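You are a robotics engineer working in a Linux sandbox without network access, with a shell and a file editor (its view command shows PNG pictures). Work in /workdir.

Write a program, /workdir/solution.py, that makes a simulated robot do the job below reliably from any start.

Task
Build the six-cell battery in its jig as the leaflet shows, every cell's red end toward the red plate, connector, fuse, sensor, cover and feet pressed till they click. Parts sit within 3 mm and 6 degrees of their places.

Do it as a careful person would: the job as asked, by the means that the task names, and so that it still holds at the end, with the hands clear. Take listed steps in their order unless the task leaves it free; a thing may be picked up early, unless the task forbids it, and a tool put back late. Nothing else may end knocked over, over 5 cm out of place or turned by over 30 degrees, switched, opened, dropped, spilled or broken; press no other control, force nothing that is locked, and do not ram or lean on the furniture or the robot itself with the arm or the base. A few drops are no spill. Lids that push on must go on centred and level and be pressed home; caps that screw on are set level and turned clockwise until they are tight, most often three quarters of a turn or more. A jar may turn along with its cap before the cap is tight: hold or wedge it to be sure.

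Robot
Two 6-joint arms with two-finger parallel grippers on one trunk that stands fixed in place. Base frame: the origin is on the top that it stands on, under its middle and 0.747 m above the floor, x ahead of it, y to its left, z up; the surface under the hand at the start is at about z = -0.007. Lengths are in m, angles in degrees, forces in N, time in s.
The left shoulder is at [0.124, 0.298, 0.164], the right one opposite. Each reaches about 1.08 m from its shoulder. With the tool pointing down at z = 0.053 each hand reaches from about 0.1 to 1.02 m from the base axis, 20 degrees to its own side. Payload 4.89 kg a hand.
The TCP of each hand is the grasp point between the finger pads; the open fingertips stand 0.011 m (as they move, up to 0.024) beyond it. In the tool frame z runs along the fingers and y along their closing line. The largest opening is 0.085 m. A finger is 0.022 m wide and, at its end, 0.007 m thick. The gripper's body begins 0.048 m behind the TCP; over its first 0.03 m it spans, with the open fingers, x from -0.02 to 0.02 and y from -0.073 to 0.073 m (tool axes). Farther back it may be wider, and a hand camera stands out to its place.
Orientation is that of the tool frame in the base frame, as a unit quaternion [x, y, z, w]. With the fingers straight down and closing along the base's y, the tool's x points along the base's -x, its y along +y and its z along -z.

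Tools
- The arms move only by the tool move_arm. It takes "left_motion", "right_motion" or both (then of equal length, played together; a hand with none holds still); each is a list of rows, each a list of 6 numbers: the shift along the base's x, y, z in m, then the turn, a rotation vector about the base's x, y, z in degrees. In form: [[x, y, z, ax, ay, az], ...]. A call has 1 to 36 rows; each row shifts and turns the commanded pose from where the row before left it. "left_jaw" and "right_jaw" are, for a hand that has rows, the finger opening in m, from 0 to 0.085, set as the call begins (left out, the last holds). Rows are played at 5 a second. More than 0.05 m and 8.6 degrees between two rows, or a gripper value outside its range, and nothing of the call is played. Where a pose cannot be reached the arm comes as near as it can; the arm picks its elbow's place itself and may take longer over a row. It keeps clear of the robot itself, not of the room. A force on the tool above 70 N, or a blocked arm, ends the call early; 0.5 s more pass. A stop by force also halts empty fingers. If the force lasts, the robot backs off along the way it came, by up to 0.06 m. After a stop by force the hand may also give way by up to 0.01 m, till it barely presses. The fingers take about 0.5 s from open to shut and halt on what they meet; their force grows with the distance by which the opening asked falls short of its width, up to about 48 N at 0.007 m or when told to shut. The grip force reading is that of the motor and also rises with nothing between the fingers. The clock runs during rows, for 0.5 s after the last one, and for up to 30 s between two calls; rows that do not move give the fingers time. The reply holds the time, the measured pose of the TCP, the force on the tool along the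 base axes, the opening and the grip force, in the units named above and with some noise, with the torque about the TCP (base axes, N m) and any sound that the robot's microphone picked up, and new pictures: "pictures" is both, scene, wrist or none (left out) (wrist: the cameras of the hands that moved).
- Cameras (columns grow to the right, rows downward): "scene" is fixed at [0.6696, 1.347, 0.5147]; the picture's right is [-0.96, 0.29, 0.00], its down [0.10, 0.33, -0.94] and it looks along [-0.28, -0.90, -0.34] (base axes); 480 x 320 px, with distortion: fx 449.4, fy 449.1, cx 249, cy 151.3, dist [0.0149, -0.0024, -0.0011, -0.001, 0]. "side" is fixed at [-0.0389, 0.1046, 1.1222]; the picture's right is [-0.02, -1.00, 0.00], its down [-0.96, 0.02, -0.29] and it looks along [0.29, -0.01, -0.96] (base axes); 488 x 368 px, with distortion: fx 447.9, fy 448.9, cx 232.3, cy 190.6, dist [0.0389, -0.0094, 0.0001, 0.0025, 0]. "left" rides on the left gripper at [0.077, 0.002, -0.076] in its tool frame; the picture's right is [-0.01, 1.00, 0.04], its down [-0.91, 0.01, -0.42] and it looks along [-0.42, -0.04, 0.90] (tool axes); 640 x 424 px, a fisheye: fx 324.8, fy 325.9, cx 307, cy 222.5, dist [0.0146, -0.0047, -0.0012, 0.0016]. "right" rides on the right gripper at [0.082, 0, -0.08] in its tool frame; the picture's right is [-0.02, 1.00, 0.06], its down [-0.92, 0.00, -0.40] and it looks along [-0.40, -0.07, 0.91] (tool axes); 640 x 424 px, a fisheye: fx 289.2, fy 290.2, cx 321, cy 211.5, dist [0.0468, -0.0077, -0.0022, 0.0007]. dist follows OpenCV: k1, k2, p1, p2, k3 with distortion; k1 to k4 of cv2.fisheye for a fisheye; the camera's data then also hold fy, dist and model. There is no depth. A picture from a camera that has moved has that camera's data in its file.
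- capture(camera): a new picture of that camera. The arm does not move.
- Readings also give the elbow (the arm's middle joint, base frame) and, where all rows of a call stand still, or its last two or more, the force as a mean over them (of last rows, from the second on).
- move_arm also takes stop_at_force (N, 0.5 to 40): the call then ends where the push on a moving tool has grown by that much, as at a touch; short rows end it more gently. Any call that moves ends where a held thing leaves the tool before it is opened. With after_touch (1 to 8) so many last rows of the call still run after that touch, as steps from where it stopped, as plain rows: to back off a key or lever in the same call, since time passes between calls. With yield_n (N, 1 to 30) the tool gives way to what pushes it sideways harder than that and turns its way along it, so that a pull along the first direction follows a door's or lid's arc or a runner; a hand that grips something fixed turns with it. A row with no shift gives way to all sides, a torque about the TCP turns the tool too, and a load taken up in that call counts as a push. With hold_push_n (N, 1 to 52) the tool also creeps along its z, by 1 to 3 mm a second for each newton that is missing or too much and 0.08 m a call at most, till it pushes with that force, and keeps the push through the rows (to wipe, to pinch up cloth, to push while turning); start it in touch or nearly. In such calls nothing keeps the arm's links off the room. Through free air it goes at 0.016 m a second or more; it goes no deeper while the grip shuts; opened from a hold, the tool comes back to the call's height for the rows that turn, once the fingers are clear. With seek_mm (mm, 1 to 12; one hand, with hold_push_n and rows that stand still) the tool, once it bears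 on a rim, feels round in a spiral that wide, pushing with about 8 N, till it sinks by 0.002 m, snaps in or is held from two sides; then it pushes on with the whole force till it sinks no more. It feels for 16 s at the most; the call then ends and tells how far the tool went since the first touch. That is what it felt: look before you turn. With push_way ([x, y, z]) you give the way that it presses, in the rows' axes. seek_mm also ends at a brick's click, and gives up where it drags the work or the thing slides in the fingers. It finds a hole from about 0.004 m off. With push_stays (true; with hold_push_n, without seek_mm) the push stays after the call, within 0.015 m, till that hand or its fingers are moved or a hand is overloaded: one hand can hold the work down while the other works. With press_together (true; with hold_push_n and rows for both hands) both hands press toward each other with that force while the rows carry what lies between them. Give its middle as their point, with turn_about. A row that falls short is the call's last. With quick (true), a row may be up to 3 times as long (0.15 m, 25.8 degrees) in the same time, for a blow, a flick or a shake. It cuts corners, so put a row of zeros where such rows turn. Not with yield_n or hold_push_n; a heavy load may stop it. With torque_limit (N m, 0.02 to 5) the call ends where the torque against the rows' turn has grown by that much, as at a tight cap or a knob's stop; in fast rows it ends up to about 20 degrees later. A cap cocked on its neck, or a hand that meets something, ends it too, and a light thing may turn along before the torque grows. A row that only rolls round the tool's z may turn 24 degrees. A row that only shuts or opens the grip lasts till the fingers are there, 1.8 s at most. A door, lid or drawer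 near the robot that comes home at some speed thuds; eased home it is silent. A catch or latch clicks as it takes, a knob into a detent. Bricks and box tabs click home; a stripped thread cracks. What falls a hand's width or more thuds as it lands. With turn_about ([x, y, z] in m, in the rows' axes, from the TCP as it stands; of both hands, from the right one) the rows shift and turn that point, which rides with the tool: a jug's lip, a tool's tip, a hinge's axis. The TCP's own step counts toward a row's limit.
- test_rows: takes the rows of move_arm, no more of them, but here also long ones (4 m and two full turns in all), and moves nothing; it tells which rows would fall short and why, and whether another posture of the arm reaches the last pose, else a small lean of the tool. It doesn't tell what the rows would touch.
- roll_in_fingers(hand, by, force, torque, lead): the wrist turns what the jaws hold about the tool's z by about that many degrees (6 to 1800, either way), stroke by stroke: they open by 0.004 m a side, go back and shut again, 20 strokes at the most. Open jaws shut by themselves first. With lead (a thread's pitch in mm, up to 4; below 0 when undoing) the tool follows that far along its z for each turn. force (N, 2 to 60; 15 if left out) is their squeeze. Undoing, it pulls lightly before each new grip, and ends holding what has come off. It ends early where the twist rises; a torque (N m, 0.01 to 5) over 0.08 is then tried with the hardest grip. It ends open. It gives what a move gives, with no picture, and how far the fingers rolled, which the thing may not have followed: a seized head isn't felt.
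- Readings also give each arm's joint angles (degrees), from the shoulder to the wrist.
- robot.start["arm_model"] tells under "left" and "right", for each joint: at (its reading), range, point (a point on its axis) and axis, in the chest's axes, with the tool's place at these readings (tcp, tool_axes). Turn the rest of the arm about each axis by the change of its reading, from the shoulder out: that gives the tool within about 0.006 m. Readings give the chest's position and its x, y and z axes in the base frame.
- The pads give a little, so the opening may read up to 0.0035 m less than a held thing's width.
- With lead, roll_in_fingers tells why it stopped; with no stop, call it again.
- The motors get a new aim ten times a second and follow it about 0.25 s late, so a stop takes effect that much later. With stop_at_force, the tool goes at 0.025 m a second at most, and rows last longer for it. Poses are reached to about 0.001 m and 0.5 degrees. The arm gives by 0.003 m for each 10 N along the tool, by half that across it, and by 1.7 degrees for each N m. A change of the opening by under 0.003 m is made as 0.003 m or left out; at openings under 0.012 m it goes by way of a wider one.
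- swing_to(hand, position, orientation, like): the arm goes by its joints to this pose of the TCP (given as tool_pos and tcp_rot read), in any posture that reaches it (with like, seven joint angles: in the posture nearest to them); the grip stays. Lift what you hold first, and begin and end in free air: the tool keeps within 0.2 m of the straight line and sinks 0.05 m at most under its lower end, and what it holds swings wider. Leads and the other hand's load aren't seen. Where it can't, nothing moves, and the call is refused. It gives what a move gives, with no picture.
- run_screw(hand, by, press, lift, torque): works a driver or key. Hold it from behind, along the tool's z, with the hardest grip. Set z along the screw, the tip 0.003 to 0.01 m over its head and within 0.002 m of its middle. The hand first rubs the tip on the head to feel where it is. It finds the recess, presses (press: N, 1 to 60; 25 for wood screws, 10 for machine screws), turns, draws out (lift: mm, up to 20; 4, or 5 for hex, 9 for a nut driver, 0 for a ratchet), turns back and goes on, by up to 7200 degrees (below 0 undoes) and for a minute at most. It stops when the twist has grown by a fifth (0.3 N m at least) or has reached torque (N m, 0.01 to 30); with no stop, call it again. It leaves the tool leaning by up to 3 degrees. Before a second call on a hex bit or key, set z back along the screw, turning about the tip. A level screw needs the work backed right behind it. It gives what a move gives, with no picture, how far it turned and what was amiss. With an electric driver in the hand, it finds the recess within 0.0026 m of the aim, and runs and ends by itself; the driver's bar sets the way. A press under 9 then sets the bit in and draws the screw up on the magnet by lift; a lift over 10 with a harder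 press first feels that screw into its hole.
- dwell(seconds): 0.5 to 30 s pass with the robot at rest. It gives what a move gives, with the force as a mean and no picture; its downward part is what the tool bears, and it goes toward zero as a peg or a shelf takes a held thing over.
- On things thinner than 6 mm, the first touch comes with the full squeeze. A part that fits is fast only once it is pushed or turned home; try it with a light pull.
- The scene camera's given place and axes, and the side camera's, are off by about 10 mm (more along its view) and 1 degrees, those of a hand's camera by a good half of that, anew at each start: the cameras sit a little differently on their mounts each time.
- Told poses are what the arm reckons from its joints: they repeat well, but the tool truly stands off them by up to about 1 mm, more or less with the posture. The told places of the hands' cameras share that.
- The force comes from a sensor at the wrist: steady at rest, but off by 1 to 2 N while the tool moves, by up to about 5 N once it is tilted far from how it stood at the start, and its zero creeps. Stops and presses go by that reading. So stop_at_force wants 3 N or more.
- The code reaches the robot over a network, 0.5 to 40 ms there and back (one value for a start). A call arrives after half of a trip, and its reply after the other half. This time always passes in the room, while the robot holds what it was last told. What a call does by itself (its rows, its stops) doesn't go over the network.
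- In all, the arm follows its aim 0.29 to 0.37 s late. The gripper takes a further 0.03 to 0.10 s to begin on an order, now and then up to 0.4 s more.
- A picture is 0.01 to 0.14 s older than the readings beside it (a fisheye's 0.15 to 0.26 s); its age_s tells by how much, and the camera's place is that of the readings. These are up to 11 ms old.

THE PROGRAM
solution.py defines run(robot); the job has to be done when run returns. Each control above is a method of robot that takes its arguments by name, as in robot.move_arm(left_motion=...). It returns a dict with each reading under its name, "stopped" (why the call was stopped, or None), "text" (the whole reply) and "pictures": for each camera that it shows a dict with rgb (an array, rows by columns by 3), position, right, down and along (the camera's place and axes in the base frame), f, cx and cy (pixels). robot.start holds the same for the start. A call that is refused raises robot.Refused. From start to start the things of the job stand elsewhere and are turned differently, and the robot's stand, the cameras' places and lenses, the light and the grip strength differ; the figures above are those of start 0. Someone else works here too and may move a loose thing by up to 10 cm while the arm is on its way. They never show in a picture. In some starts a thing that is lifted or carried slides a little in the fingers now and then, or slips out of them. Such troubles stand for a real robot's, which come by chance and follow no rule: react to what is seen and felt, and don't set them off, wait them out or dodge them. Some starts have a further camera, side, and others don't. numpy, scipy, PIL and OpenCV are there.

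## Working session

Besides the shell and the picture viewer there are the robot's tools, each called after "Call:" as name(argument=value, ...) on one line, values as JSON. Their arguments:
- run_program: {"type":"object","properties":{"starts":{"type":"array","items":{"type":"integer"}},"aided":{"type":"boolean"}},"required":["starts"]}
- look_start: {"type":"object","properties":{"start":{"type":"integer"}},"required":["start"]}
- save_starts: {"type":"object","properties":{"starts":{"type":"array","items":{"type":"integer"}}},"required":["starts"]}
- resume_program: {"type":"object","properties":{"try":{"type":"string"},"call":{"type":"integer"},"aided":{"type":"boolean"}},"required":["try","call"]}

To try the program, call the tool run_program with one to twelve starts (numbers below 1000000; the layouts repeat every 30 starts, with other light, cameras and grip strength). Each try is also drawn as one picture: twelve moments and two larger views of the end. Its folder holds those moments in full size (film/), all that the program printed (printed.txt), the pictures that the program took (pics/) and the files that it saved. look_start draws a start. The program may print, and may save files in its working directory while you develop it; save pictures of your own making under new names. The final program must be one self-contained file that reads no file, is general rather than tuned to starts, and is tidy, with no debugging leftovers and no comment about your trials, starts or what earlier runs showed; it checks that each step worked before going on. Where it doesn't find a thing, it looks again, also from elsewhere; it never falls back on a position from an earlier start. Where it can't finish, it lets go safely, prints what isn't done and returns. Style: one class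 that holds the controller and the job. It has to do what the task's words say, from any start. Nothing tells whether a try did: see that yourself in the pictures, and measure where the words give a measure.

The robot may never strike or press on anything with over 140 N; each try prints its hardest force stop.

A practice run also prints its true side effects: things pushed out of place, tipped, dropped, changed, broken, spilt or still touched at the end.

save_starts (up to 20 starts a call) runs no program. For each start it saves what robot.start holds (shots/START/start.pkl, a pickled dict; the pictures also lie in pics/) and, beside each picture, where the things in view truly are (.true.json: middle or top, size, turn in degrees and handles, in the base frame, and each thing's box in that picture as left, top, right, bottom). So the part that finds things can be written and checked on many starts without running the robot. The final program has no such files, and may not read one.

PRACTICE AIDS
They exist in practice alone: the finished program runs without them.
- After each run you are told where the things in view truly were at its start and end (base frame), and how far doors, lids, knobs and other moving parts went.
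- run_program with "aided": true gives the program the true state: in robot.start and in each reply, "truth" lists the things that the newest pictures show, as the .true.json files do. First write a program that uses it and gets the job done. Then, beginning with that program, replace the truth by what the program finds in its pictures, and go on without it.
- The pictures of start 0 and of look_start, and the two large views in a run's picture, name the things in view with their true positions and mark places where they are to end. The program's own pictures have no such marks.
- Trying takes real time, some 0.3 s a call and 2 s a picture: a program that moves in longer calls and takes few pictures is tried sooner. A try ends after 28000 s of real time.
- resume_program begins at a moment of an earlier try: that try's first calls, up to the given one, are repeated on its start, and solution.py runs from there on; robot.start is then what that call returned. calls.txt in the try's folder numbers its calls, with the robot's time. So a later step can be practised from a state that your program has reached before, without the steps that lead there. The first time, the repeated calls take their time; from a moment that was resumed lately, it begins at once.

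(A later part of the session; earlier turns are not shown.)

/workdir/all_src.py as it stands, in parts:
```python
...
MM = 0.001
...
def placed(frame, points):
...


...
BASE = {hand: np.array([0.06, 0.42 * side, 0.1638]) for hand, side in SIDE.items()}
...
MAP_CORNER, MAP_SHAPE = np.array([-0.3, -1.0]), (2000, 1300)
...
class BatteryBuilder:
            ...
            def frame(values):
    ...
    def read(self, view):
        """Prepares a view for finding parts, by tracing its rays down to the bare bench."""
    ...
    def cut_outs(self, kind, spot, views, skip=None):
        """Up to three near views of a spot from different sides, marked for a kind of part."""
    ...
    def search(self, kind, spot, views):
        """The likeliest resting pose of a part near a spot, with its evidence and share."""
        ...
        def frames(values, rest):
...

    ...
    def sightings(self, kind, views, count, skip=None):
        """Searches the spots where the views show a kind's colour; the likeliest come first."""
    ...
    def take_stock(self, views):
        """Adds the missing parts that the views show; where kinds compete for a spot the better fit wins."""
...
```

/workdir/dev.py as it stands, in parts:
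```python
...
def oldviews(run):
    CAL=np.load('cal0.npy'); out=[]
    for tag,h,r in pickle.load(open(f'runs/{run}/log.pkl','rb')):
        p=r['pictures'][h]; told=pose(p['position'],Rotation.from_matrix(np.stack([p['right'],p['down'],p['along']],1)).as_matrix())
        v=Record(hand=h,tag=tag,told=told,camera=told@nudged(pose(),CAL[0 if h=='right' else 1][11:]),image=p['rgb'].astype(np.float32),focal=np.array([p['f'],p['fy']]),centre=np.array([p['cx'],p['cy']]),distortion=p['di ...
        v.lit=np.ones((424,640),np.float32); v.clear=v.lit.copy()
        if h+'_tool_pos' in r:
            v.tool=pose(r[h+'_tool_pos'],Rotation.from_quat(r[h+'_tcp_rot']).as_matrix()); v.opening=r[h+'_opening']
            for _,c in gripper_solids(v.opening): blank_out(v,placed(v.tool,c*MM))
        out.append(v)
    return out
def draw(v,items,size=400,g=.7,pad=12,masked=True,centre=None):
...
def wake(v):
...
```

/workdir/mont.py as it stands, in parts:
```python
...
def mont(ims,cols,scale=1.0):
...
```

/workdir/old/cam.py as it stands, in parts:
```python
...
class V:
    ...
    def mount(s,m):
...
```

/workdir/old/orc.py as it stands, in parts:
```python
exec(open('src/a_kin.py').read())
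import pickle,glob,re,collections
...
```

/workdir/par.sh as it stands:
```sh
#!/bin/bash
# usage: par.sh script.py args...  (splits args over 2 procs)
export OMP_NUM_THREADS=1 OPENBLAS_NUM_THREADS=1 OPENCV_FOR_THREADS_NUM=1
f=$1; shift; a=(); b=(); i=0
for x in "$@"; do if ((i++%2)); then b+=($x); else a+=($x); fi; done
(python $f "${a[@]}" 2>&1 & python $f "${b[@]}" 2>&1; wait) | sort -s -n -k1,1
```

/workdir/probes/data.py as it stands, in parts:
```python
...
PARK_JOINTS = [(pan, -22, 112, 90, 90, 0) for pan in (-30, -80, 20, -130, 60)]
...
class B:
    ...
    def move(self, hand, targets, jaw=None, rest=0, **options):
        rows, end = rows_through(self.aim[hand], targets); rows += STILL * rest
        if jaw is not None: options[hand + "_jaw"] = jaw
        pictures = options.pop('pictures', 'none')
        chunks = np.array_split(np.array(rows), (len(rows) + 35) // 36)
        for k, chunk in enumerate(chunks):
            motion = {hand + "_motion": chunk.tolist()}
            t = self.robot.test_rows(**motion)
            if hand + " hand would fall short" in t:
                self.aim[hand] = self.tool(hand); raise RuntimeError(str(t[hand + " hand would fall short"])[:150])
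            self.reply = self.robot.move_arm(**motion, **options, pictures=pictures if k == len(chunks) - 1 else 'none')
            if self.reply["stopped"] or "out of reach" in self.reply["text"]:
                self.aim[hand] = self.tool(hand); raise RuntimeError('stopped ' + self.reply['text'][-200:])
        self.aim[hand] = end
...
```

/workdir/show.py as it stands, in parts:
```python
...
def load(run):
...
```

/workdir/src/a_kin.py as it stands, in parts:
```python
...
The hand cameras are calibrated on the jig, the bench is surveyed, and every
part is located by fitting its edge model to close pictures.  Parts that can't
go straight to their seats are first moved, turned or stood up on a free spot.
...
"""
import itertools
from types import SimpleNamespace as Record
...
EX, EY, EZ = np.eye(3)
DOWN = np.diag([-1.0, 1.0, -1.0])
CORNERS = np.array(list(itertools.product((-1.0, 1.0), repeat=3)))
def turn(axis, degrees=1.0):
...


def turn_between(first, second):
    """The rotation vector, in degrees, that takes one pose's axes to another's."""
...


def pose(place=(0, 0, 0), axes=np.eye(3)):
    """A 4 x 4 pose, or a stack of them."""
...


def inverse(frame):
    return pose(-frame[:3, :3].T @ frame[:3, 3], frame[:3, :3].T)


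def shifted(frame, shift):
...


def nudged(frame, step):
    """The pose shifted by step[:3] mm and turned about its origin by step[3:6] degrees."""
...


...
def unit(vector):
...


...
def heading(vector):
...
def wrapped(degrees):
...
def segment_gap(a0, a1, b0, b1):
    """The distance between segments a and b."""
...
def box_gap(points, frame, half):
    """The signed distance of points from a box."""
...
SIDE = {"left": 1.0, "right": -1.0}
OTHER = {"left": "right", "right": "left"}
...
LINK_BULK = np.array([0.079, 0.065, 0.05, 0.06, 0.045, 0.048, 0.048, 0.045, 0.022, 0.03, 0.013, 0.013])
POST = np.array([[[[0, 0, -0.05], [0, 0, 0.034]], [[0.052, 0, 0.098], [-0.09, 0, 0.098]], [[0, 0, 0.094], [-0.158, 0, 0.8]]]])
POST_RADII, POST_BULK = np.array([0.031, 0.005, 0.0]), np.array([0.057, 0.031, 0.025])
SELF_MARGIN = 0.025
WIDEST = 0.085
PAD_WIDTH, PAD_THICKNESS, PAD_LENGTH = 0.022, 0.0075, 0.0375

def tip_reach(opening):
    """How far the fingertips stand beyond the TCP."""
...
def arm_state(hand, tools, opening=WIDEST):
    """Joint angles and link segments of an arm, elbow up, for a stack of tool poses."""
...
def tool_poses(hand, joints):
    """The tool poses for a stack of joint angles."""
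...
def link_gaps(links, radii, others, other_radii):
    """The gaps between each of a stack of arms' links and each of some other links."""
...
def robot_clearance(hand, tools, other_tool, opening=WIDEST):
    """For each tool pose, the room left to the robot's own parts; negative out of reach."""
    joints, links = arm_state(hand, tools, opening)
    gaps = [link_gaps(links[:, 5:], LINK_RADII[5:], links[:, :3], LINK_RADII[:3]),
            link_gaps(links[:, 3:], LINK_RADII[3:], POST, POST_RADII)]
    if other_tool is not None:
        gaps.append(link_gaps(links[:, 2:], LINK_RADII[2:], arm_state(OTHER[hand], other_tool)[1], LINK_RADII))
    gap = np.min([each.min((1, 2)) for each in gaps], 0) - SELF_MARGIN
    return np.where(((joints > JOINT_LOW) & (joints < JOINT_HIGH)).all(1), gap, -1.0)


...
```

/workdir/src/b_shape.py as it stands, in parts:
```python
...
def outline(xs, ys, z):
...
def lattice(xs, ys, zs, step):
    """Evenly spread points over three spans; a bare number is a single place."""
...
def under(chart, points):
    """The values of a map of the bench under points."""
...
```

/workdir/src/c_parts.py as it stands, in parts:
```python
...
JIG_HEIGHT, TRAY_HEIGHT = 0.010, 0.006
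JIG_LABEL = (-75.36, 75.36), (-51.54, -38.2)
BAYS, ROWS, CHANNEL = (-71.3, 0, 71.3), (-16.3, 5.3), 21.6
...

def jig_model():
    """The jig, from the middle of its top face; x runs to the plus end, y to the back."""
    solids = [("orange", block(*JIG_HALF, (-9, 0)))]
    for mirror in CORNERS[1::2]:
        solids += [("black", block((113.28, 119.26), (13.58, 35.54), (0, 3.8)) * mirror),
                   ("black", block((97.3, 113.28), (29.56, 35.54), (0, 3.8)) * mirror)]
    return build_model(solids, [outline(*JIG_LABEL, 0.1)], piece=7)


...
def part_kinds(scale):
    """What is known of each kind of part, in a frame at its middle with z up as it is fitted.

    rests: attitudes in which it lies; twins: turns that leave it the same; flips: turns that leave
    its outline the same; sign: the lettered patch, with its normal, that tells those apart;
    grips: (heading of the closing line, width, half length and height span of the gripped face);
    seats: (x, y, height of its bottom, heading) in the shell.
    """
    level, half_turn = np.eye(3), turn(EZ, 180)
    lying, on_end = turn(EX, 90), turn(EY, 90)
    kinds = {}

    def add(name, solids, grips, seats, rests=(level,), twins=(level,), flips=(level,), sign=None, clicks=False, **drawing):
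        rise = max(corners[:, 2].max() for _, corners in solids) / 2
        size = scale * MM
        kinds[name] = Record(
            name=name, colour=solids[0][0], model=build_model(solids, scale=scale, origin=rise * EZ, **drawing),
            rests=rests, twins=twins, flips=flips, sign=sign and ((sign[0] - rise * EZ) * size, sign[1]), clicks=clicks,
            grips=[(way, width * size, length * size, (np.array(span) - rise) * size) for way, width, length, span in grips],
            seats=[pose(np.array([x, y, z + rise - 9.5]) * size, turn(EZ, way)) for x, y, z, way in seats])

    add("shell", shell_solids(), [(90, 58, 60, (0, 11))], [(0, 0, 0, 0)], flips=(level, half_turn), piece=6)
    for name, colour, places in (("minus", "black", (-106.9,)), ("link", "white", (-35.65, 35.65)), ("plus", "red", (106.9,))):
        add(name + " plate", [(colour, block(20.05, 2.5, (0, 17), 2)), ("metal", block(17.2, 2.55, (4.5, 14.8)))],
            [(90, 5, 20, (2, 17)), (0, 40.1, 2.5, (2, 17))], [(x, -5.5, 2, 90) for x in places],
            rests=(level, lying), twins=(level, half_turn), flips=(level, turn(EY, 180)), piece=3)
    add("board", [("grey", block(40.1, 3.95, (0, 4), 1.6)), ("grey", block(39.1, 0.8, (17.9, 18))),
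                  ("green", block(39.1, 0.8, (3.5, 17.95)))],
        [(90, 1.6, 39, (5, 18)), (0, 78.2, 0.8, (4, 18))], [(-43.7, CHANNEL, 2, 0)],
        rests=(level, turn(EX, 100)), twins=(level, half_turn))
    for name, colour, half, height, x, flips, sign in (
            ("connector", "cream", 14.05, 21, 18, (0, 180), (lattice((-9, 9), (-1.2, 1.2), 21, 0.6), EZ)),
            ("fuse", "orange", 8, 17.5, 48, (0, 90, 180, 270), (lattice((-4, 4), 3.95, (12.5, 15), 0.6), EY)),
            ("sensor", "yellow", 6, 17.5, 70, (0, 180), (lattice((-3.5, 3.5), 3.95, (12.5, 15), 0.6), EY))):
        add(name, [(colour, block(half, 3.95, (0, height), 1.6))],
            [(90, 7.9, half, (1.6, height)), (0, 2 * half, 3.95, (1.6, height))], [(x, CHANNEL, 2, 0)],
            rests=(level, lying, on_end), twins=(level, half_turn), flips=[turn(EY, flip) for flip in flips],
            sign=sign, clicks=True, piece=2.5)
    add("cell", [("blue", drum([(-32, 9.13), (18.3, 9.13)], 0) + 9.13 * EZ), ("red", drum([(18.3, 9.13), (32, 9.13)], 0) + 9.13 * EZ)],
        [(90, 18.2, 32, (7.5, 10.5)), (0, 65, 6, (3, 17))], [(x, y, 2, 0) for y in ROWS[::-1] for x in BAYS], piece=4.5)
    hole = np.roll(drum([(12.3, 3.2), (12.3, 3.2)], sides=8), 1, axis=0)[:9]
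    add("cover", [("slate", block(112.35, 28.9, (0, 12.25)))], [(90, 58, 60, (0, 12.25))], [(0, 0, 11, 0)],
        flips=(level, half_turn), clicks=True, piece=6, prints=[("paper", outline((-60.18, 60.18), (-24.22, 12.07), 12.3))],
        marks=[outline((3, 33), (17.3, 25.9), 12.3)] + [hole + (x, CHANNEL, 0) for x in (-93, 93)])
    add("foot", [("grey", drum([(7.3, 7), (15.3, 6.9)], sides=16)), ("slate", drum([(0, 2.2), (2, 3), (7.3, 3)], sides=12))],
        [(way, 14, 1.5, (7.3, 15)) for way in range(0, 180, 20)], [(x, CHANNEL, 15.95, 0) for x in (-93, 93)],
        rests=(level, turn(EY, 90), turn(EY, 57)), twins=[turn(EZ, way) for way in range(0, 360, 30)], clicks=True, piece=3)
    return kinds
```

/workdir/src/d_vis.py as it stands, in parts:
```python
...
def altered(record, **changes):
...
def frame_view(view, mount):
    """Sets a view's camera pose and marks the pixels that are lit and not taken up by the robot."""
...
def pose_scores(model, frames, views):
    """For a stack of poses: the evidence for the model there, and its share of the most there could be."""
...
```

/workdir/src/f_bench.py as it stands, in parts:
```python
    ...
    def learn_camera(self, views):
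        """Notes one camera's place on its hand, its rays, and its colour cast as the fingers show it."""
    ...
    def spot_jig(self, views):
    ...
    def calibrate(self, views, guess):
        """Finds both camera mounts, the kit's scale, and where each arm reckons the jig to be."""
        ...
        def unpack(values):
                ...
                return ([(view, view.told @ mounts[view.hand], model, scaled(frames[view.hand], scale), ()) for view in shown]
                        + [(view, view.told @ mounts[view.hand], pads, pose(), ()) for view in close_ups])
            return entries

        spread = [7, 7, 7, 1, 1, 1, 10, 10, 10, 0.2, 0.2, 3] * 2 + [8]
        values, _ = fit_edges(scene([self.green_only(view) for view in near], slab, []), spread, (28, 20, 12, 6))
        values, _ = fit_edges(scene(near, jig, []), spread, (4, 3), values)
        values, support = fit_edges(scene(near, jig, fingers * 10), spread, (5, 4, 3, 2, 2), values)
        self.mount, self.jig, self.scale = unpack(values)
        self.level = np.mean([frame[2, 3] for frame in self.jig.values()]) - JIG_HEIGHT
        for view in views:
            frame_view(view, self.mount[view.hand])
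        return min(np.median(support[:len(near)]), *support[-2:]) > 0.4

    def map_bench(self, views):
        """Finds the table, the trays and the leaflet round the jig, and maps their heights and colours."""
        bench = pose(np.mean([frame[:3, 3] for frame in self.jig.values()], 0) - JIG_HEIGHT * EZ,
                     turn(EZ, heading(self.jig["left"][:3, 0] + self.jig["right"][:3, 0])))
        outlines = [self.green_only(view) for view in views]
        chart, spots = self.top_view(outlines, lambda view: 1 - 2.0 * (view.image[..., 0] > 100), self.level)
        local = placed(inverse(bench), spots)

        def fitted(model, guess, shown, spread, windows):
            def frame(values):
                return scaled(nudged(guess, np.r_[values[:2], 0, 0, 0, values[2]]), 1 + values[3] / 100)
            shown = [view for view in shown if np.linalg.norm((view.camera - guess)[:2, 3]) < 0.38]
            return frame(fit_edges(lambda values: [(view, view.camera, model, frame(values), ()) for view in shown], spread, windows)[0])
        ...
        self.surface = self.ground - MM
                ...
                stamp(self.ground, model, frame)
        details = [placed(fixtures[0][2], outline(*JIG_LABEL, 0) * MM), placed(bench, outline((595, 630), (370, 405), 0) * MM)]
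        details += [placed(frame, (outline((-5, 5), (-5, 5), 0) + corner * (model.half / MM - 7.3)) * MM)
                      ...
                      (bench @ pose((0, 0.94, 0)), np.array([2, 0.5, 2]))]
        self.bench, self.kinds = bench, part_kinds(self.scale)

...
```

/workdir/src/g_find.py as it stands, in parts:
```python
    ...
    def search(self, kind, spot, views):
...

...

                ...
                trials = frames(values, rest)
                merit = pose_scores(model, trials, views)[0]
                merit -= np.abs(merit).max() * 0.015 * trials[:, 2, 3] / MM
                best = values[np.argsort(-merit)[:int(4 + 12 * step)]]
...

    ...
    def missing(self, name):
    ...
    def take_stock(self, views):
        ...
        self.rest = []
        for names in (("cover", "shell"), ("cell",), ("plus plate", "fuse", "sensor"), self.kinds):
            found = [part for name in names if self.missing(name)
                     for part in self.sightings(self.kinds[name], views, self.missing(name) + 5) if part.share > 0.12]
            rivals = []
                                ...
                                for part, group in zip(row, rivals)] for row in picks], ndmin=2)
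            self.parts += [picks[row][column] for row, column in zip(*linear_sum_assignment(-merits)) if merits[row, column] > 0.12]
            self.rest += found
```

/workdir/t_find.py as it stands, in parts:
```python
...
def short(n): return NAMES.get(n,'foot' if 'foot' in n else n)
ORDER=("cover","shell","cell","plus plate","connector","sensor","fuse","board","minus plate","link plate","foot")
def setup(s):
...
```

```bash
cd /workdir && cat > t2.py <<'E'
from t_find import *
for s,n in ((32,'board'),(33,'link plate'),(34,'foot')):
    B,w,vs,T=setup(s); w+=[B.read(wake(v)) for v in vs if v.tag[0]=='tray' and s==34]; B.take_stock(w)
    k=B.kinds[n]; B.parts=[p for p in B.parts if p.kind.name in ('shell','cover','cell','plus plate','fuse','sensor')]
    C=[np.array(t['centre']) for t in T if short(t['name'])==n] or [placed(B.bench,(.233,.143,.014))]
    print(s,n,[(c*1000).round() for c in C])
    print('; '.join('%s %.0f %.2f'%((p.frame[:2,3]*1000).round().astype(int),p.evidence,p.share) for p in B.sightings(k,w,14)))
    for c in C:
        p=B.search(k,c,B.cut_outs(k,c,w)); print(' seeded',(p.frame[:3,3]*1000).round(),'%.0f %.2f'%(p.evidence,p.share))
V=B.cut_outs(k,c,w)
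cv2.imwrite('v/a.png',mont([x for v in V for x in (draw(v,[(k.model,p.frame)],160,1,10),draw(altered(v,image=(v.marks[...,[2,0,1]]+1)*127),[],160,1,10,centre=(k.model,p.frame)),draw(altered(v,image=np.abs(v.grain)*255),[],160,1,10,centre=(k.model,p.frame)))],9))
E
python t2.py
```

```text
32 board [array([438., -28.,   2.])]
[   3 -367] 196 0.14; [221 150] 39 0.02; [343 392] -24 -0.01; [ 403 -110] -549 -0.25; [ 566 -277] -578 -0.27; [182 240] -301 -0.13; [ 125 -428] 126 0.10; [ 301 -206] -566 -0.29; [439 -28] 670 0.30; [438 -27] 656 0.29; [  20 -363] 177 0.15; [  93 -436] 13 0.01; [ 274 -372] 108 0.06; [ 99 453] 10 0.01
 seeded [438. -28.   1.] 653 0.29
33 link plate [array([293., 316.,  10.]), array([306., 161.,  10.])]
[ 352 -187] 318 0.24; [ 132 -384] 287 0.29; [294 319] 445 0.35; [ 170 -332] 110 0.09; [ 280 -378] 416 0.35; [ 279 -448] 156 0.13; [ 315 -393] 316 0.26; [439  30] 248 0.21; [305 162] 423 0.39; [  -8 -376] 51 0.05; [  30 -342] 92 0.14; [ 107 -473] 52 0.13; [ 24 -45] 89 0.18; [10 48] 71 0.15
 seeded [294. 319.   9.] 442 0.35
 seeded [305. 162.  10.] 430 0.39
34 foot [array([ 492., -382.,   12.])]
[ 513 -679] 177 0.36; [121 158] 8 0.02; [445 -64] -6 -0.01; [293  34] 33 0.07; [ 423 -552] 16 0.03; [ 442 -598] -25 -0.05; [ 435 -578] -34 -0.08; [273  17] 23 0.05; [175 -72] -91 -0.19; [ 492 -382] 98 0.19; [ 125 -445] 30 0.12; [ 446 -620] -65 -0.15; [ 371 -511] -7 -0.02; [  25 -344] -44 -0.13
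 seeded [ 492. -382.   11.] 103 0.20
```

View /workdir/v/a.png

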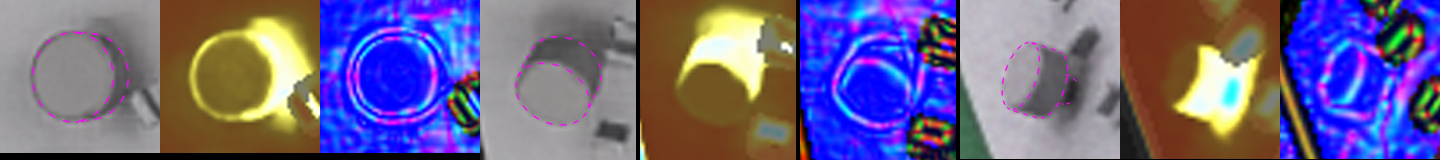

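```bash
cd /workdir && python - <<'E'
p='src/f_bench.py'; s=open(p).read()
s=s.replace("""        details = [placed(fixtures""","""        for centre, radius in ((BASE["left"], 86), (BASE["right"], 86), (np.zeros(3), 60)):
            cv2.circle(self.paint, ((centre[:2] - MAP_CORNER) / MM).round().astype(int), radius, 0, -1)
        details = [placed(fixtures""",1)
open(p,'w').write(s)
p='src/g_find.py'; s=open(p).read()
s=s.replace("""                merit = pose_scores(model, trials, views)[0]
""","""                merit, share = pose_scores(model, trials, views)
                if step < 0.7 and share.max() < 0:
                    break
""")
s=s.replace('''for names in (("cover", "shell"), ("cell",), ("plus plate", "fuse", "sensor"), self.kinds):''','''for names, least in ((("cover", "shell"), 0.2), (("cell",), 0.25), (("plus plate", "fuse", "sensor"), 0.3),
                             (self.kinds, 0.33), (self.kinds, 0.12)):''').replace("self.missing(name) + 5)","self.missing(name) + int(2 / least))").replace("merits[row, column] > 0.12","merits[row, column] > least")
open(p,'w').write(s)
E
./par.sh t_find.py 30 31 32 33 34 35 36 37 38 40 41
```

```text
30 23s cove .85 | shel .62 | cell .50 | plus .52 | conn .67 | sens .58 | fuse .70 | boar .39 | minu .46 | link .40 | foot .43
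31 26s cove .72 | shel .60/.22 | cell .60 | plus .48 | conn .66 | sens .56 | fuse .74 | boar .37 | minu .45/.23 | link .34 | foot .35
32 28s cove .79 | shel .65 | cell .58 | plus .37 | conn .44 | sens .61 | fuse .74 | boar .29 | minu .43 | link .42 | foot .38
33 28s cove .66 | shel .62 (.82 cove) | cell .69 | plus .40 | conn .71 | sens .55 | fuse .69 | boar .46 | minu .49 | link .37!4/.30 | foot .47
34 29s cove .82 | shel .51 | cell .58 | plus .54 | conn .67 | sens .65 | fuse .71 | boar .18!4 (.83 minu) | minu .48/.16 | link .47/.15 | foot .23/.15
35 25s cove .67/.34 | shel .66 | cell .54 | plus .58 | conn .53 | sens .63 | fuse .60 | boar .40 | minu .42 | link .42 | foot .27
36 29s cove .72/.38 (.82 shel) | shel .68!3 | cell .46 | plus .55 | conn .28/.19 | sens .53 | fuse .62 | boar .29 | minu .49/.17 | link .52 | foot .42
37 23s cove .72/.34 | shel .64 | cell .59 | plus .53 | conn .58 | sens .64 | fuse .71 | boar .46 | minu .55 | link .55 | foot .39
38 33s cove .76/.39 | shel .61 | cell .53 | plus .25 (.82 minu) | conn .64 | sens .47 | fuse .38 | boar .34 | minu .50 | link .31 (3.62 cove) | foot .32
40 31s cove .74 | shel .65 | cell .48 | plus .47 | conn .73 | sens .67 | fuse .61 | boar .39 | minu .30/.18 | link .31/.27 | foot .45
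41 30s cove .69 | shel .41 (1.03 cove) | cell .66 | plus .53 | conn .74 | sens .58 | fuse .72 | boar .22/.17 | minu .41 | link .46 | foot .35
```

```bash
cd /workdir && python - <<'E'
p='src/a_kin.py'; s=open(p).read()
s=s.replace("SELF_MARGIN = 0.025\n","SELF_MARGIN = 0.025\nPARK_JOINTS = [(pan, -22, 112, 90, 90, 0) for pan in (-30, -80, 20, -130, 60)]\n")
s+='''

def rows_through(start, targets):
    """The rows, rounded as the robot rounds them, that lead through poses; and where they end."""
    rows = []
    for target in targets:
        count = max(np.linalg.norm((target - start)[:3, 3]) / 0.045, np.linalg.norm(turn_between(start, target)) / 8, 1)
        for left in range(int(np.ceil(count)), 0, -1):
            step = (np.r_[(target - start)[:3, 3] / MM, turn_between(start, target)] / left).round(1)
            rows.append(np.r_[step[:3] * MM, step[3:]].tolist())
            start = nudged(start, step)
    return rows, start


def arc(hand, start, goal):
    """Tool poses, about a row apart, along which the joints turn evenly and the height changes evenly."""
    ends = arm_state(hand, [start, goal])[0]
    path = tool_poses(hand, np.linspace(*ends, 40))
    twists = np.degrees(Rotation.from_matrix(path[1:, :3, :3] @ path[:-1, :3, :3].transpose(0, 2, 1)).magnitude())
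    effort = np.r_[0, np.maximum(np.linalg.norm(np.diff(path[:, :3, 3], axis=0), axis=1) / 0.043, twists / 7.8).cumsum()]
    shares = np.interp(np.linspace(0, effort[-1], int(effort[-1]) + 2), effort, np.linspace(0, 1, 40))[1:-1]
    path = tool_poses(hand, ends[0] + shares[:, None] * (ends[1] - ends[0]))
    path[:, 2, 3] = start[2, 3] + shares * (goal[2, 3] - start[2, 3])
    return np.concatenate([path, [goal]])
'''
s=s.replace('''def inverse(frame):
    return pose(-frame[:3, :3].T @ frame[:3, 3], frame[:3, :3].T)
''','''def inverse(frame):
    return np.linalg.inv(frame)
''')
open(p,'w').write(s)

open('src/b_shape.py','a').write('''

def gripper_points(*openings):
    """Points, in the tool frame, on whatever of the gripper may meet the bench first."""
    points = [lattice((-38, 38), (-45, 45), -66, 20)]
    for opening in openings:
        gap, tip = opening / 2 / MM, tip_reach(opening) / MM
        finger = np.vstack([lattice((-11, 11), (gap, gap + 7.5), tip, 4.5), lattice((-11, 11), (gap + 1, gap + 11), tip - 7, 8),
                            lattice((-11, 11), (gap + 1, gap + 12), tip - 18, 12), lattice((-15, 15), (gap + 2, gap + 22), tip - 38, 16),
                            lattice((-20, 20), 0.4 * gap + 57, tip - 62, 21)])
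        points += [finger, finger * [1, -1, 1]]
    return np.vstack(points) * MM


def grasp_set(grips):
    """Tool poses in a part's frame, with their widths and merits; a group shares one orientation."""
    found = []
    leans = [0, 180] + [side * lean for side in (1, -1) for lean in (15, 30, 37, 45, 60, 75, 90, 105, 120, 135, 150)]
    for group, ((way, width, length, span, liking), flip, lean) in enumerate(itertools.product(grips, (0, 180), leans)):
        across = turn(EZ, way - 90)
        axes = across @ turn(EY, lean) @ turn(EZ, flip) @ DOWN
        face = lattice((-length, length), 0, span, 0.7 * MM) @ across.T
        sideways, _, depth = (face @ axes).T
        wanted = min(min(2 * length, PAD_WIDTH) * np.ptp(span) * 0.75, 130 * MM * MM)
        for offset in MM * np.array([0, -2, 2, -4, 4, -6, 6, -8, 8, -10, 10, -13, 13, -20, 20, -30, 30, -45, 45]):
            strip = np.abs(sideways - offset) < PAD_WIDTH / 2 - MM
            for bite in MM * np.r_[3:10, 10.5:17:1.5] if strip.any() else ():
                tip = depth[strip].min() + bite
                touched = strip & (depth < tip)
                share = touched.mean() * 2 * length * np.ptp(span) / wanted
                if share > 0.22:
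                    merit = (liking + min(share, 1) ** 0.5 - 20 * abs(sideways[touched].mean() - offset)
                             - 12 * np.linalg.norm(face[touched, :2].mean(0)))
                    found.append((pose(axes @ (offset, 0, tip - tip_reach(width)), axes), width, merit, group))
    return Record(**dict(zip(("frames", "widths", "merits", "groups"), map(np.array, zip(*found)))))


def headroom(relief, tools, points):
    """For each tool pose, how far the lowest of its points stays above a height map."""
    points = placed(tools, points)
    return (points[..., 2] - under(relief, points)).min(-1)
''')

p='src/c_parts.py'; s=open(p).read()
s=s.replace("grips: (heading of the closing line, width, half length and height span of the gripped face);","grips: (heading of the closing line, width, half length and height span of the gripped face, liking);")
s=s.replace("""            grips=[(way, width * size, length * size, (np.array(span) - rise) * size) for way, width, length, span in grips],
""","""            grasps=grasp_set([(way, width * size, length * size, (np.array(span) - rise) * size, liking)
                              for way, width, length, span, liking in grips]),
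""")
s=s.replace("[(90, 58, 60, (0, 11))]","[(90, 58, 60, (0, 11), 0)]").replace("[(90, 5, 20, (2, 17)), (0, 40.1, 2.5, (2, 17))]","[(90, 5, 20, (2, 17), 0), (0, 40.1, 2.5, (2, 17), -0.3)]")
s=s.replace("[(90, 1.6, 39, (5, 18)), (0, 78.2, 0.8, (4, 18))]","[(90, 1.6, 39, (5, 18), 0)]").replace("[(90, 7.9, half, (1.6, height)), (0, 2 * half, 3.95, (1.6, height))]","[(90, 7.9, half, (1.6, height), 0), (0, 2 * half, 3.95, (1.6, height), -0.3)]")
s=s.replace("[(90, 18.2, 32, (7.5, 10.5)), (0, 65, 6, (3, 17))]","[(0, 65, 6, (7, 17), 0), (90, 18.2, 32, (6, 8.2), -0.3)]").replace("[(90, 58, 60, (0, 12.25))]","[(90, 58, 60, (0, 12.25), 0)]").replace("[(way, 14, 1.5, (7.3, 15)) for way in range(0, 180, 20)]","[(way, 14, 4, (7.3, 15), 0) for way in range(0, 180, 30)]")
s=s.replace("for y in ROWS[::-1] for x in BAYS], piece=4.5)","for y in ROWS[::-1] for x in BAYS],\n        twins=[turn(EX, roll) for roll in range(-45, 46, 15)], piece=4.5)")
open(p,'w').write(s)

p='src/f_bench.py'; s=open(p).read()
s=s.replace("""        self.mount, self.jig, self.scale = unpack(values)
        self.level = np.mean([frame[2, 3] for frame in self.jig.values()]) - JIG_HEIGHT
        for view in views:
            frame_view(view, self.mount[view.hand])
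        return min(np.median(support[:len(near)]), *support[-2:]) > 0.4
""","""        if min(np.median(support[:len(near)]), *support[-2:]) < 0.35:
            return False
        self.mount, frames, self.scale = unpack(values)
        middle = np.mean(list(frames.values()), 0)
        self.jig = pose(middle[:3, 3], turn(EZ, heading(middle[:3, 0])))
        self.level = self.jig[2, 3] - JIG_HEIGHT
        for hand in SIDE:
            self.offset[hand] = (self.jig - frames[hand])[:3, 3]
            self.aim[hand] = shifted(self.aim[hand], self.offset[hand])
            for view in hands[hand]:
                view.told, view.tool = shifted(np.array([view.told, view.tool]), self.offset[hand])
                frame_view(view, self.mount[hand])
        return True
""")
s=s.replace("""        bench = pose(np.mean([frame[:3, 3] for frame in self.jig.values()], 0) - JIG_HEIGHT * EZ,
                     turn(EZ, heading(self.jig["left"][:3, 0] + self.jig["right"][:3, 0])))
""","""        bench = shifted(self.jig, -JIG_HEIGHT * EZ)
""").replace("self.bench, self.kinds = bench, part_kinds(self.scale)","self.kinds, self.jig_shape = part_kinds(self.scale), jig_model(self.scale)")
open(p,'w').write(s)
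p='src/c_parts.py'; s=open(p).read()
s=s.replace("def jig_model():","def jig_model(scale=1.0):").replace("[outline(*JIG_LABEL, 0.1)], piece=7)","[outline(*JIG_LABEL, 0.1)], scale=scale, piece=7)")
open(p,'w').write(s)
E
cat > src/e_robot.py <<'E'


# ---------------------------------------------------------------- the controller and the job

SURVEY = ((-84, 0.3), (-62, 0.36), (-36, 0.36), (-10, 0.36), (16, 0.36), (42, 0.36), (68, 0.36))
TRAVEL_HEIGHT = 0.042
TOUCH_FORCE = 4.5


class BatteryBuilder:
    """Drives both arms and builds the battery; a step that fails raises RuntimeError and is tried anew."""

    def __init__(self, robot):
        self.robot, self.reply = robot, robot.start
        self.chance = np.random.default_rng(0)
        self.mount = {hand: pose() for hand in SIDE}
        self.offset = {hand: np.zeros(3) for hand in SIDE}
        self.aim = {hand: self.tool(hand) for hand in SIDE}
        self.parks = {hand: tool_poses(hand, np.array(PARK_JOINTS)) for hand in SIDE}
        self.balance, self.rays, self.lens = {}, {}, {}
        self.level, self.scale, self.boxes, self.parts = 0.0, 1.0, [], []
        self.hand, self.load = "right", None

    # ------------------------------------------------------------ moving

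    def tool(self, hand):
        return pose(self.reply[hand + "_tool_pos"] + self.offset[hand], Rotation.from_quat(self.reply[hand + "_tcp_rot"]).as_matrix())

    def opening(self, hand):
        return self.reply[hand + "_opening"]

    def move(self, hand, targets=(), jaw=None, rest=0, pictures="none", **options):
        """Moves a hand straight through poses; tells whether a touch that was asked for ended the move."""
        rows, end = rows_through(self.aim[hand], targets)
        rows += [[0.0] * 6] * rest
        if jaw is not None:
            options[hand + "_jaw"] = float(np.clip(jaw, 0, WIDEST))
        for first in range(-36 * ((len(rows) + 35) // 36), 0, 36):
            motion = {hand + "_motion": rows[first:first + 36 or None]}
            if hand + " hand would fall short" in self.robot.test_rows(**motion):
                self.aim[hand] = self.tool(hand)
                raise RuntimeError(f"the {hand} arm can't go that way")
            self.reply = self.robot.move_arm(**motion, **options, pictures=pictures if first == -36 else "none")
            if self.reply["stopped"] or "out of reach" in self.reply["text"]:
                self.aim[hand] = self.tool(hand)
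                if self.reply["stopped"] and "stop_at_force" in options:
                    return True
                raise RuntimeError(f"the {hand} arm stopped short: {self.reply['stopped']}")
        self.aim[hand] = end
        return False

    def room(self, hand, tools, other, opening=WIDEST, load=None, low=False):
        """For each tool pose, the room left to the robot, the bench and what stands on it; low poses may near the bench."""
        links, bulk = arm_state(hand, tools, opening)[1][:, 3:], LINK_BULK[3:]
        gaps = [robot_clearance(hand, tools, other, opening) - 0.004]
        if load:
            half = load.part.kind.model.half
            cargo = placed(np.reshape(tools, (-1, 4, 4)) @ load.held, CORNERS * half).reshape(-1, 2, 4, 3).swapaxes(1, 2)
            links, bulk = np.hstack([links, cargo]), np.r_[bulk, [0] * 4]
            bodies = np.hstack([POST, arm_state(hand, self.aim[hand])[1][:, :1], arm_state(OTHER[hand], other)[1]])
            gaps.append(link_gaps(cargo, bulk[-4:], bodies, np.r_[POST_BULK, LINK_BULK[0], LINK_BULK]).min((1, 2)))
        points = np.linspace(links[:, :, 0], links[:, :, 1], 4)
        gaps += [(box_gap(points, *box) - bulk).min((0, 2)) for box in self.boxes]
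        heights = points[..., 2] - bulk - self.level
        gaps.append(heights[..., :4].min((0, 2)) - 0.03 if low else heights.min((0, 2)) - TRAVEL_HEIGHT)
        return np.min(gaps, 0)

    def best_room(self, hand, tools, **details):
        """The room at each tool pose once the other arm has made way."""
        room = np.full(len(tools), -1.0)
        for park in self.parks[OTHER[hand]]:
            tight = room < 0.01
            if tight.any():
                room[tight] = np.maximum(room[tight], self.room(hand, tools[tight], park, **details))
        return room

    def route(self, hand, goal, other, tries, **details):
        """A free path for one arm while the other stands at a pose, or None."""
        start = self.aim[hand]
        least = min(0, self.room(hand, start, other, **details)[0] - MM)
        top = max(start[2, 3], goal[2, 3])
        for attempt in range(tries):
            if attempt < 5:
                stops = [shifted(end, (top - end[2, 3] + 0.012 * (attempt - 1) ** 2) * EZ) for end in (start, goal) if attempt]
            else:
                ends = arm_state(hand, [start, goal])[0]
                easy = np.array([0, 5, 112, 117, 90, 0]) + ends * [1, 0, 0, 0, 0, 1] + self.chance.normal(0, min(attempt / 2, 20), (2, 6))
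                stops = list(tool_poses(hand, ends + self.chance.uniform(0, 1, (2, 6)) * (easy - ends)))
            stops = [start] + stops + [goal]
            if (self.room(hand, stops, other, **details) >= least).all():
                path = np.concatenate([arc(hand, a, b) for a, b in zip(stops, stops[1:]) if b is goal or not np.allclose(a, b)])
                if (self.room(hand, path, other, **details) >= least).all():
                    return path
        return None

    def go(self, hand, goal, jaw=None, **options):
        """Takes a hand through free air to a pose, after parking the other arm out of its way."""
        other = OTHER[hand]
        details = {"opening": self.opening(hand) if jaw is None else jaw, "load": self.load}
        parks = list(self.parks[other])
        parks.insert(0 if hand == self.hand else len(parks), self.aim[other])
        for tries, park in itertools.product((5, 100), parks):
            if self.room(hand, goal, park, **details)[0] < -0.002:
                continue
            path = self.route(hand, goal, park, tries, **details)
            away = [] if path is None or park is self.aim[other] else self.route(other, park, self.aim[hand], 100)
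            if path is not None and away is not None:
                self.move(other, away)
                self.hand = hand
                self.move(hand, path, jaw, **options)
                return
        raise RuntimeError(f"there is no free way for the {hand} arm")

    def lower(self, goal, before=0.004, beyond=0.0):
        """Feels down to a pose, slowly at the end; returns how far above it the hand touched, or None."""
        heights = np.r_[np.arange(min(before, (self.aim[self.hand] - goal)[2, 3]), -beyond, -1.2 * MM), -beyond]
        if self.move(self.hand, shifted(goal, heights[:, None] * EZ), stop_at_force=TOUCH_FORCE, rest=2):
            return (self.tool(self.hand) - goal)[2, 3]
        return None

    def rise(self, height, **options):
        self.move(self.hand, [shifted(self.aim[self.hand], height * EZ)], **options)

    def hovering(self, tools, hanging=0.0):
        """The poses raised till fingers, and what hangs that far below them, can travel."""
        lowest = tools[..., 2, 3] + 0.024 * tools[..., 2, 2] - 0.011 * np.abs(tools[..., 2, 0]) - 0.045 * np.abs(tools[..., 2, 1])
        return shifted(tools, np.maximum(self.level + TRAVEL_HEIGHT + 0.01 + hanging - lowest, 0.025)[..., None] * EZ)

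    # ------------------------------------------------------------ looking

    def picture(self, goal=None, hand=None, jaw=None):
        """A view from a hand, at a pose that it first goes to or where it stands."""
        hand = hand or self.hand
        if goal is None:
            self.move(hand, rest=2, pictures="wrist")
        else:
            self.go(hand, goal, jaw, rest=2, pictures="wrist")
        shot = self.reply["pictures"][hand]
        axes = Rotation.from_matrix(np.stack([shot["right"], shot["down"], shot["along"]], 1)).as_matrix()
        told = pose(shot["position"] + self.offset[hand], axes)
        view = Record(hand=hand, told=told, image=np.float32(shot["rgb"]), focal=np.array([shot["f"], shot["fy"]]),
                      centre=np.array([shot["cx"], shot["cy"]]), distortion=shot["dist"], opening=self.opening(hand),
                      tool=told @ inverse(self.lens[hand]) if hand in self.lens else self.tool(hand), other=self.tool(OTHER[hand]))
        return frame_view(view, self.mount[hand])

    def look(self, spot, side=None, slant=28, distance=0.17, hands=tuple(SIDE)):
        """A view of a spot, from about that slant and distance and, where it can be, from that side."""
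        options = []
        for hand, farther in itertools.product(hands, (0, 0.04, 0.1)):
            axes = np.array([turn(EZ, way) @ turn(EY, lean) @ turn(EX, roll) @ DOWN
                             for way in range(0, 360, 20) for lean in (-20, -8, 0, 12, 24) for roll in (-18, 0, 18)])
            tools = pose(spot - axes @ placed(self.lens[hand], (distance + farther) * unit(np.array([0, -0.12, 1]))), axes)
            eyes = (tools @ self.lens[hand])[:, :3, 3]
            rays, (joints, links) = unit(eyes - spot), arm_state(hand, tools)
            screens = np.hstack([links[:, :3], np.broadcast_to(POST, links[:, :3].shape)])
            gap = (segment_gap(eyes[:, None], spot + 0.02 * rays[:, None], screens[:, :, 0], screens[:, :, 1]) - np.r_[LINK_BULK[:3], POST_BULK]).min(1)
            cost = (np.abs(joints - arm_state(hand, self.aim[hand])[0]).max(1) / 150 + 1.2 * (hand != self.hand) + 25 * farther
                    + np.abs(np.degrees(np.arccos(rays[:, 2])) - slant) / 12 + np.abs(tools[:, 2, 1]) + 200 * np.maximum(0.02 - gap, 0))
            if side is not None:
                cost += np.abs(wrapped(heading(rays) - side)) / 25
            free = self.best_room(hand, tools) > 0.006
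            options += zip(cost[free], itertools.repeat(hand), tools[free])
        for _, hand, goal in sorted(options, key=lambda option: option[0])[:40:8]:
            with contextlib.suppress(RuntimeError):
                return self.picture(goal, hand, WIDEST)
        raise RuntimeError("no hand can look there")

    def survey(self, shift=0):
        """Views of the whole bench, from a sweep of each arm."""
        views = []
        first = min(SIDE, key=lambda hand: SIDE[hand] * self.aim[hand][1, 3])
        for hand, stops in ((first, SURVEY), (OTHER[first], SURVEY[::-1])):
            for pan, reach in stops:
                way = SIDE[hand] * (pan + shift)
                place = BASE[hand] * [1, 1, 0] + turn(EZ, way) @ EX * reach + 0.26 * EZ
                with contextlib.suppress(RuntimeError):
                    views.append(self.picture(pose(place, turn(EZ, way + SIDE[hand] * 90) @ turn(EY, 15) @ DOWN), hand, WIDEST))
        return views
E
sed -i 's/^import itertools/import contextlib\nimport itertools/' src/a_kin.py
cat >> src/f_bench.py <<'E'

    def get_bearings(self):
        """Surveys the bench, calibrates on the jig, and maps the bench and the parts on it."""
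        views = []
        for attempt in range(3):
            views += self.survey(9 * attempt)
            for hand in SIDE:
                self.learn_camera([view for view in views if view.hand == hand])
            guess = self.spot_jig(views)
            self.boxes = [(guess @ pose((0, 0.39, 0)), np.array([0.32, 0.2, 0.31])), (guess @ pose((0, 0.94, 0)), np.array([2, 0.5, 2]))]
            for hand in (self.hand, OTHER[self.hand]):
                for side, slant, distance in ((180, 24, 0.2), (180, 3, 0.17), (90, 14, 0.19), (-90, 14, 0.19), (-30, 28, 0.2)):
                    with contextlib.suppress(RuntimeError):
                        views.append(self.look(guess[:3, 3], SIDE[hand] * side + 25 * attempt, slant, distance, [hand]))
            if self.calibrate(views, guess):
                self.map_bench(views)
                self.take_stock([self.read(view) for view in views])
                return
        raise RuntimeError("the jig wasn't found")
E
```

```text
(no output)
```

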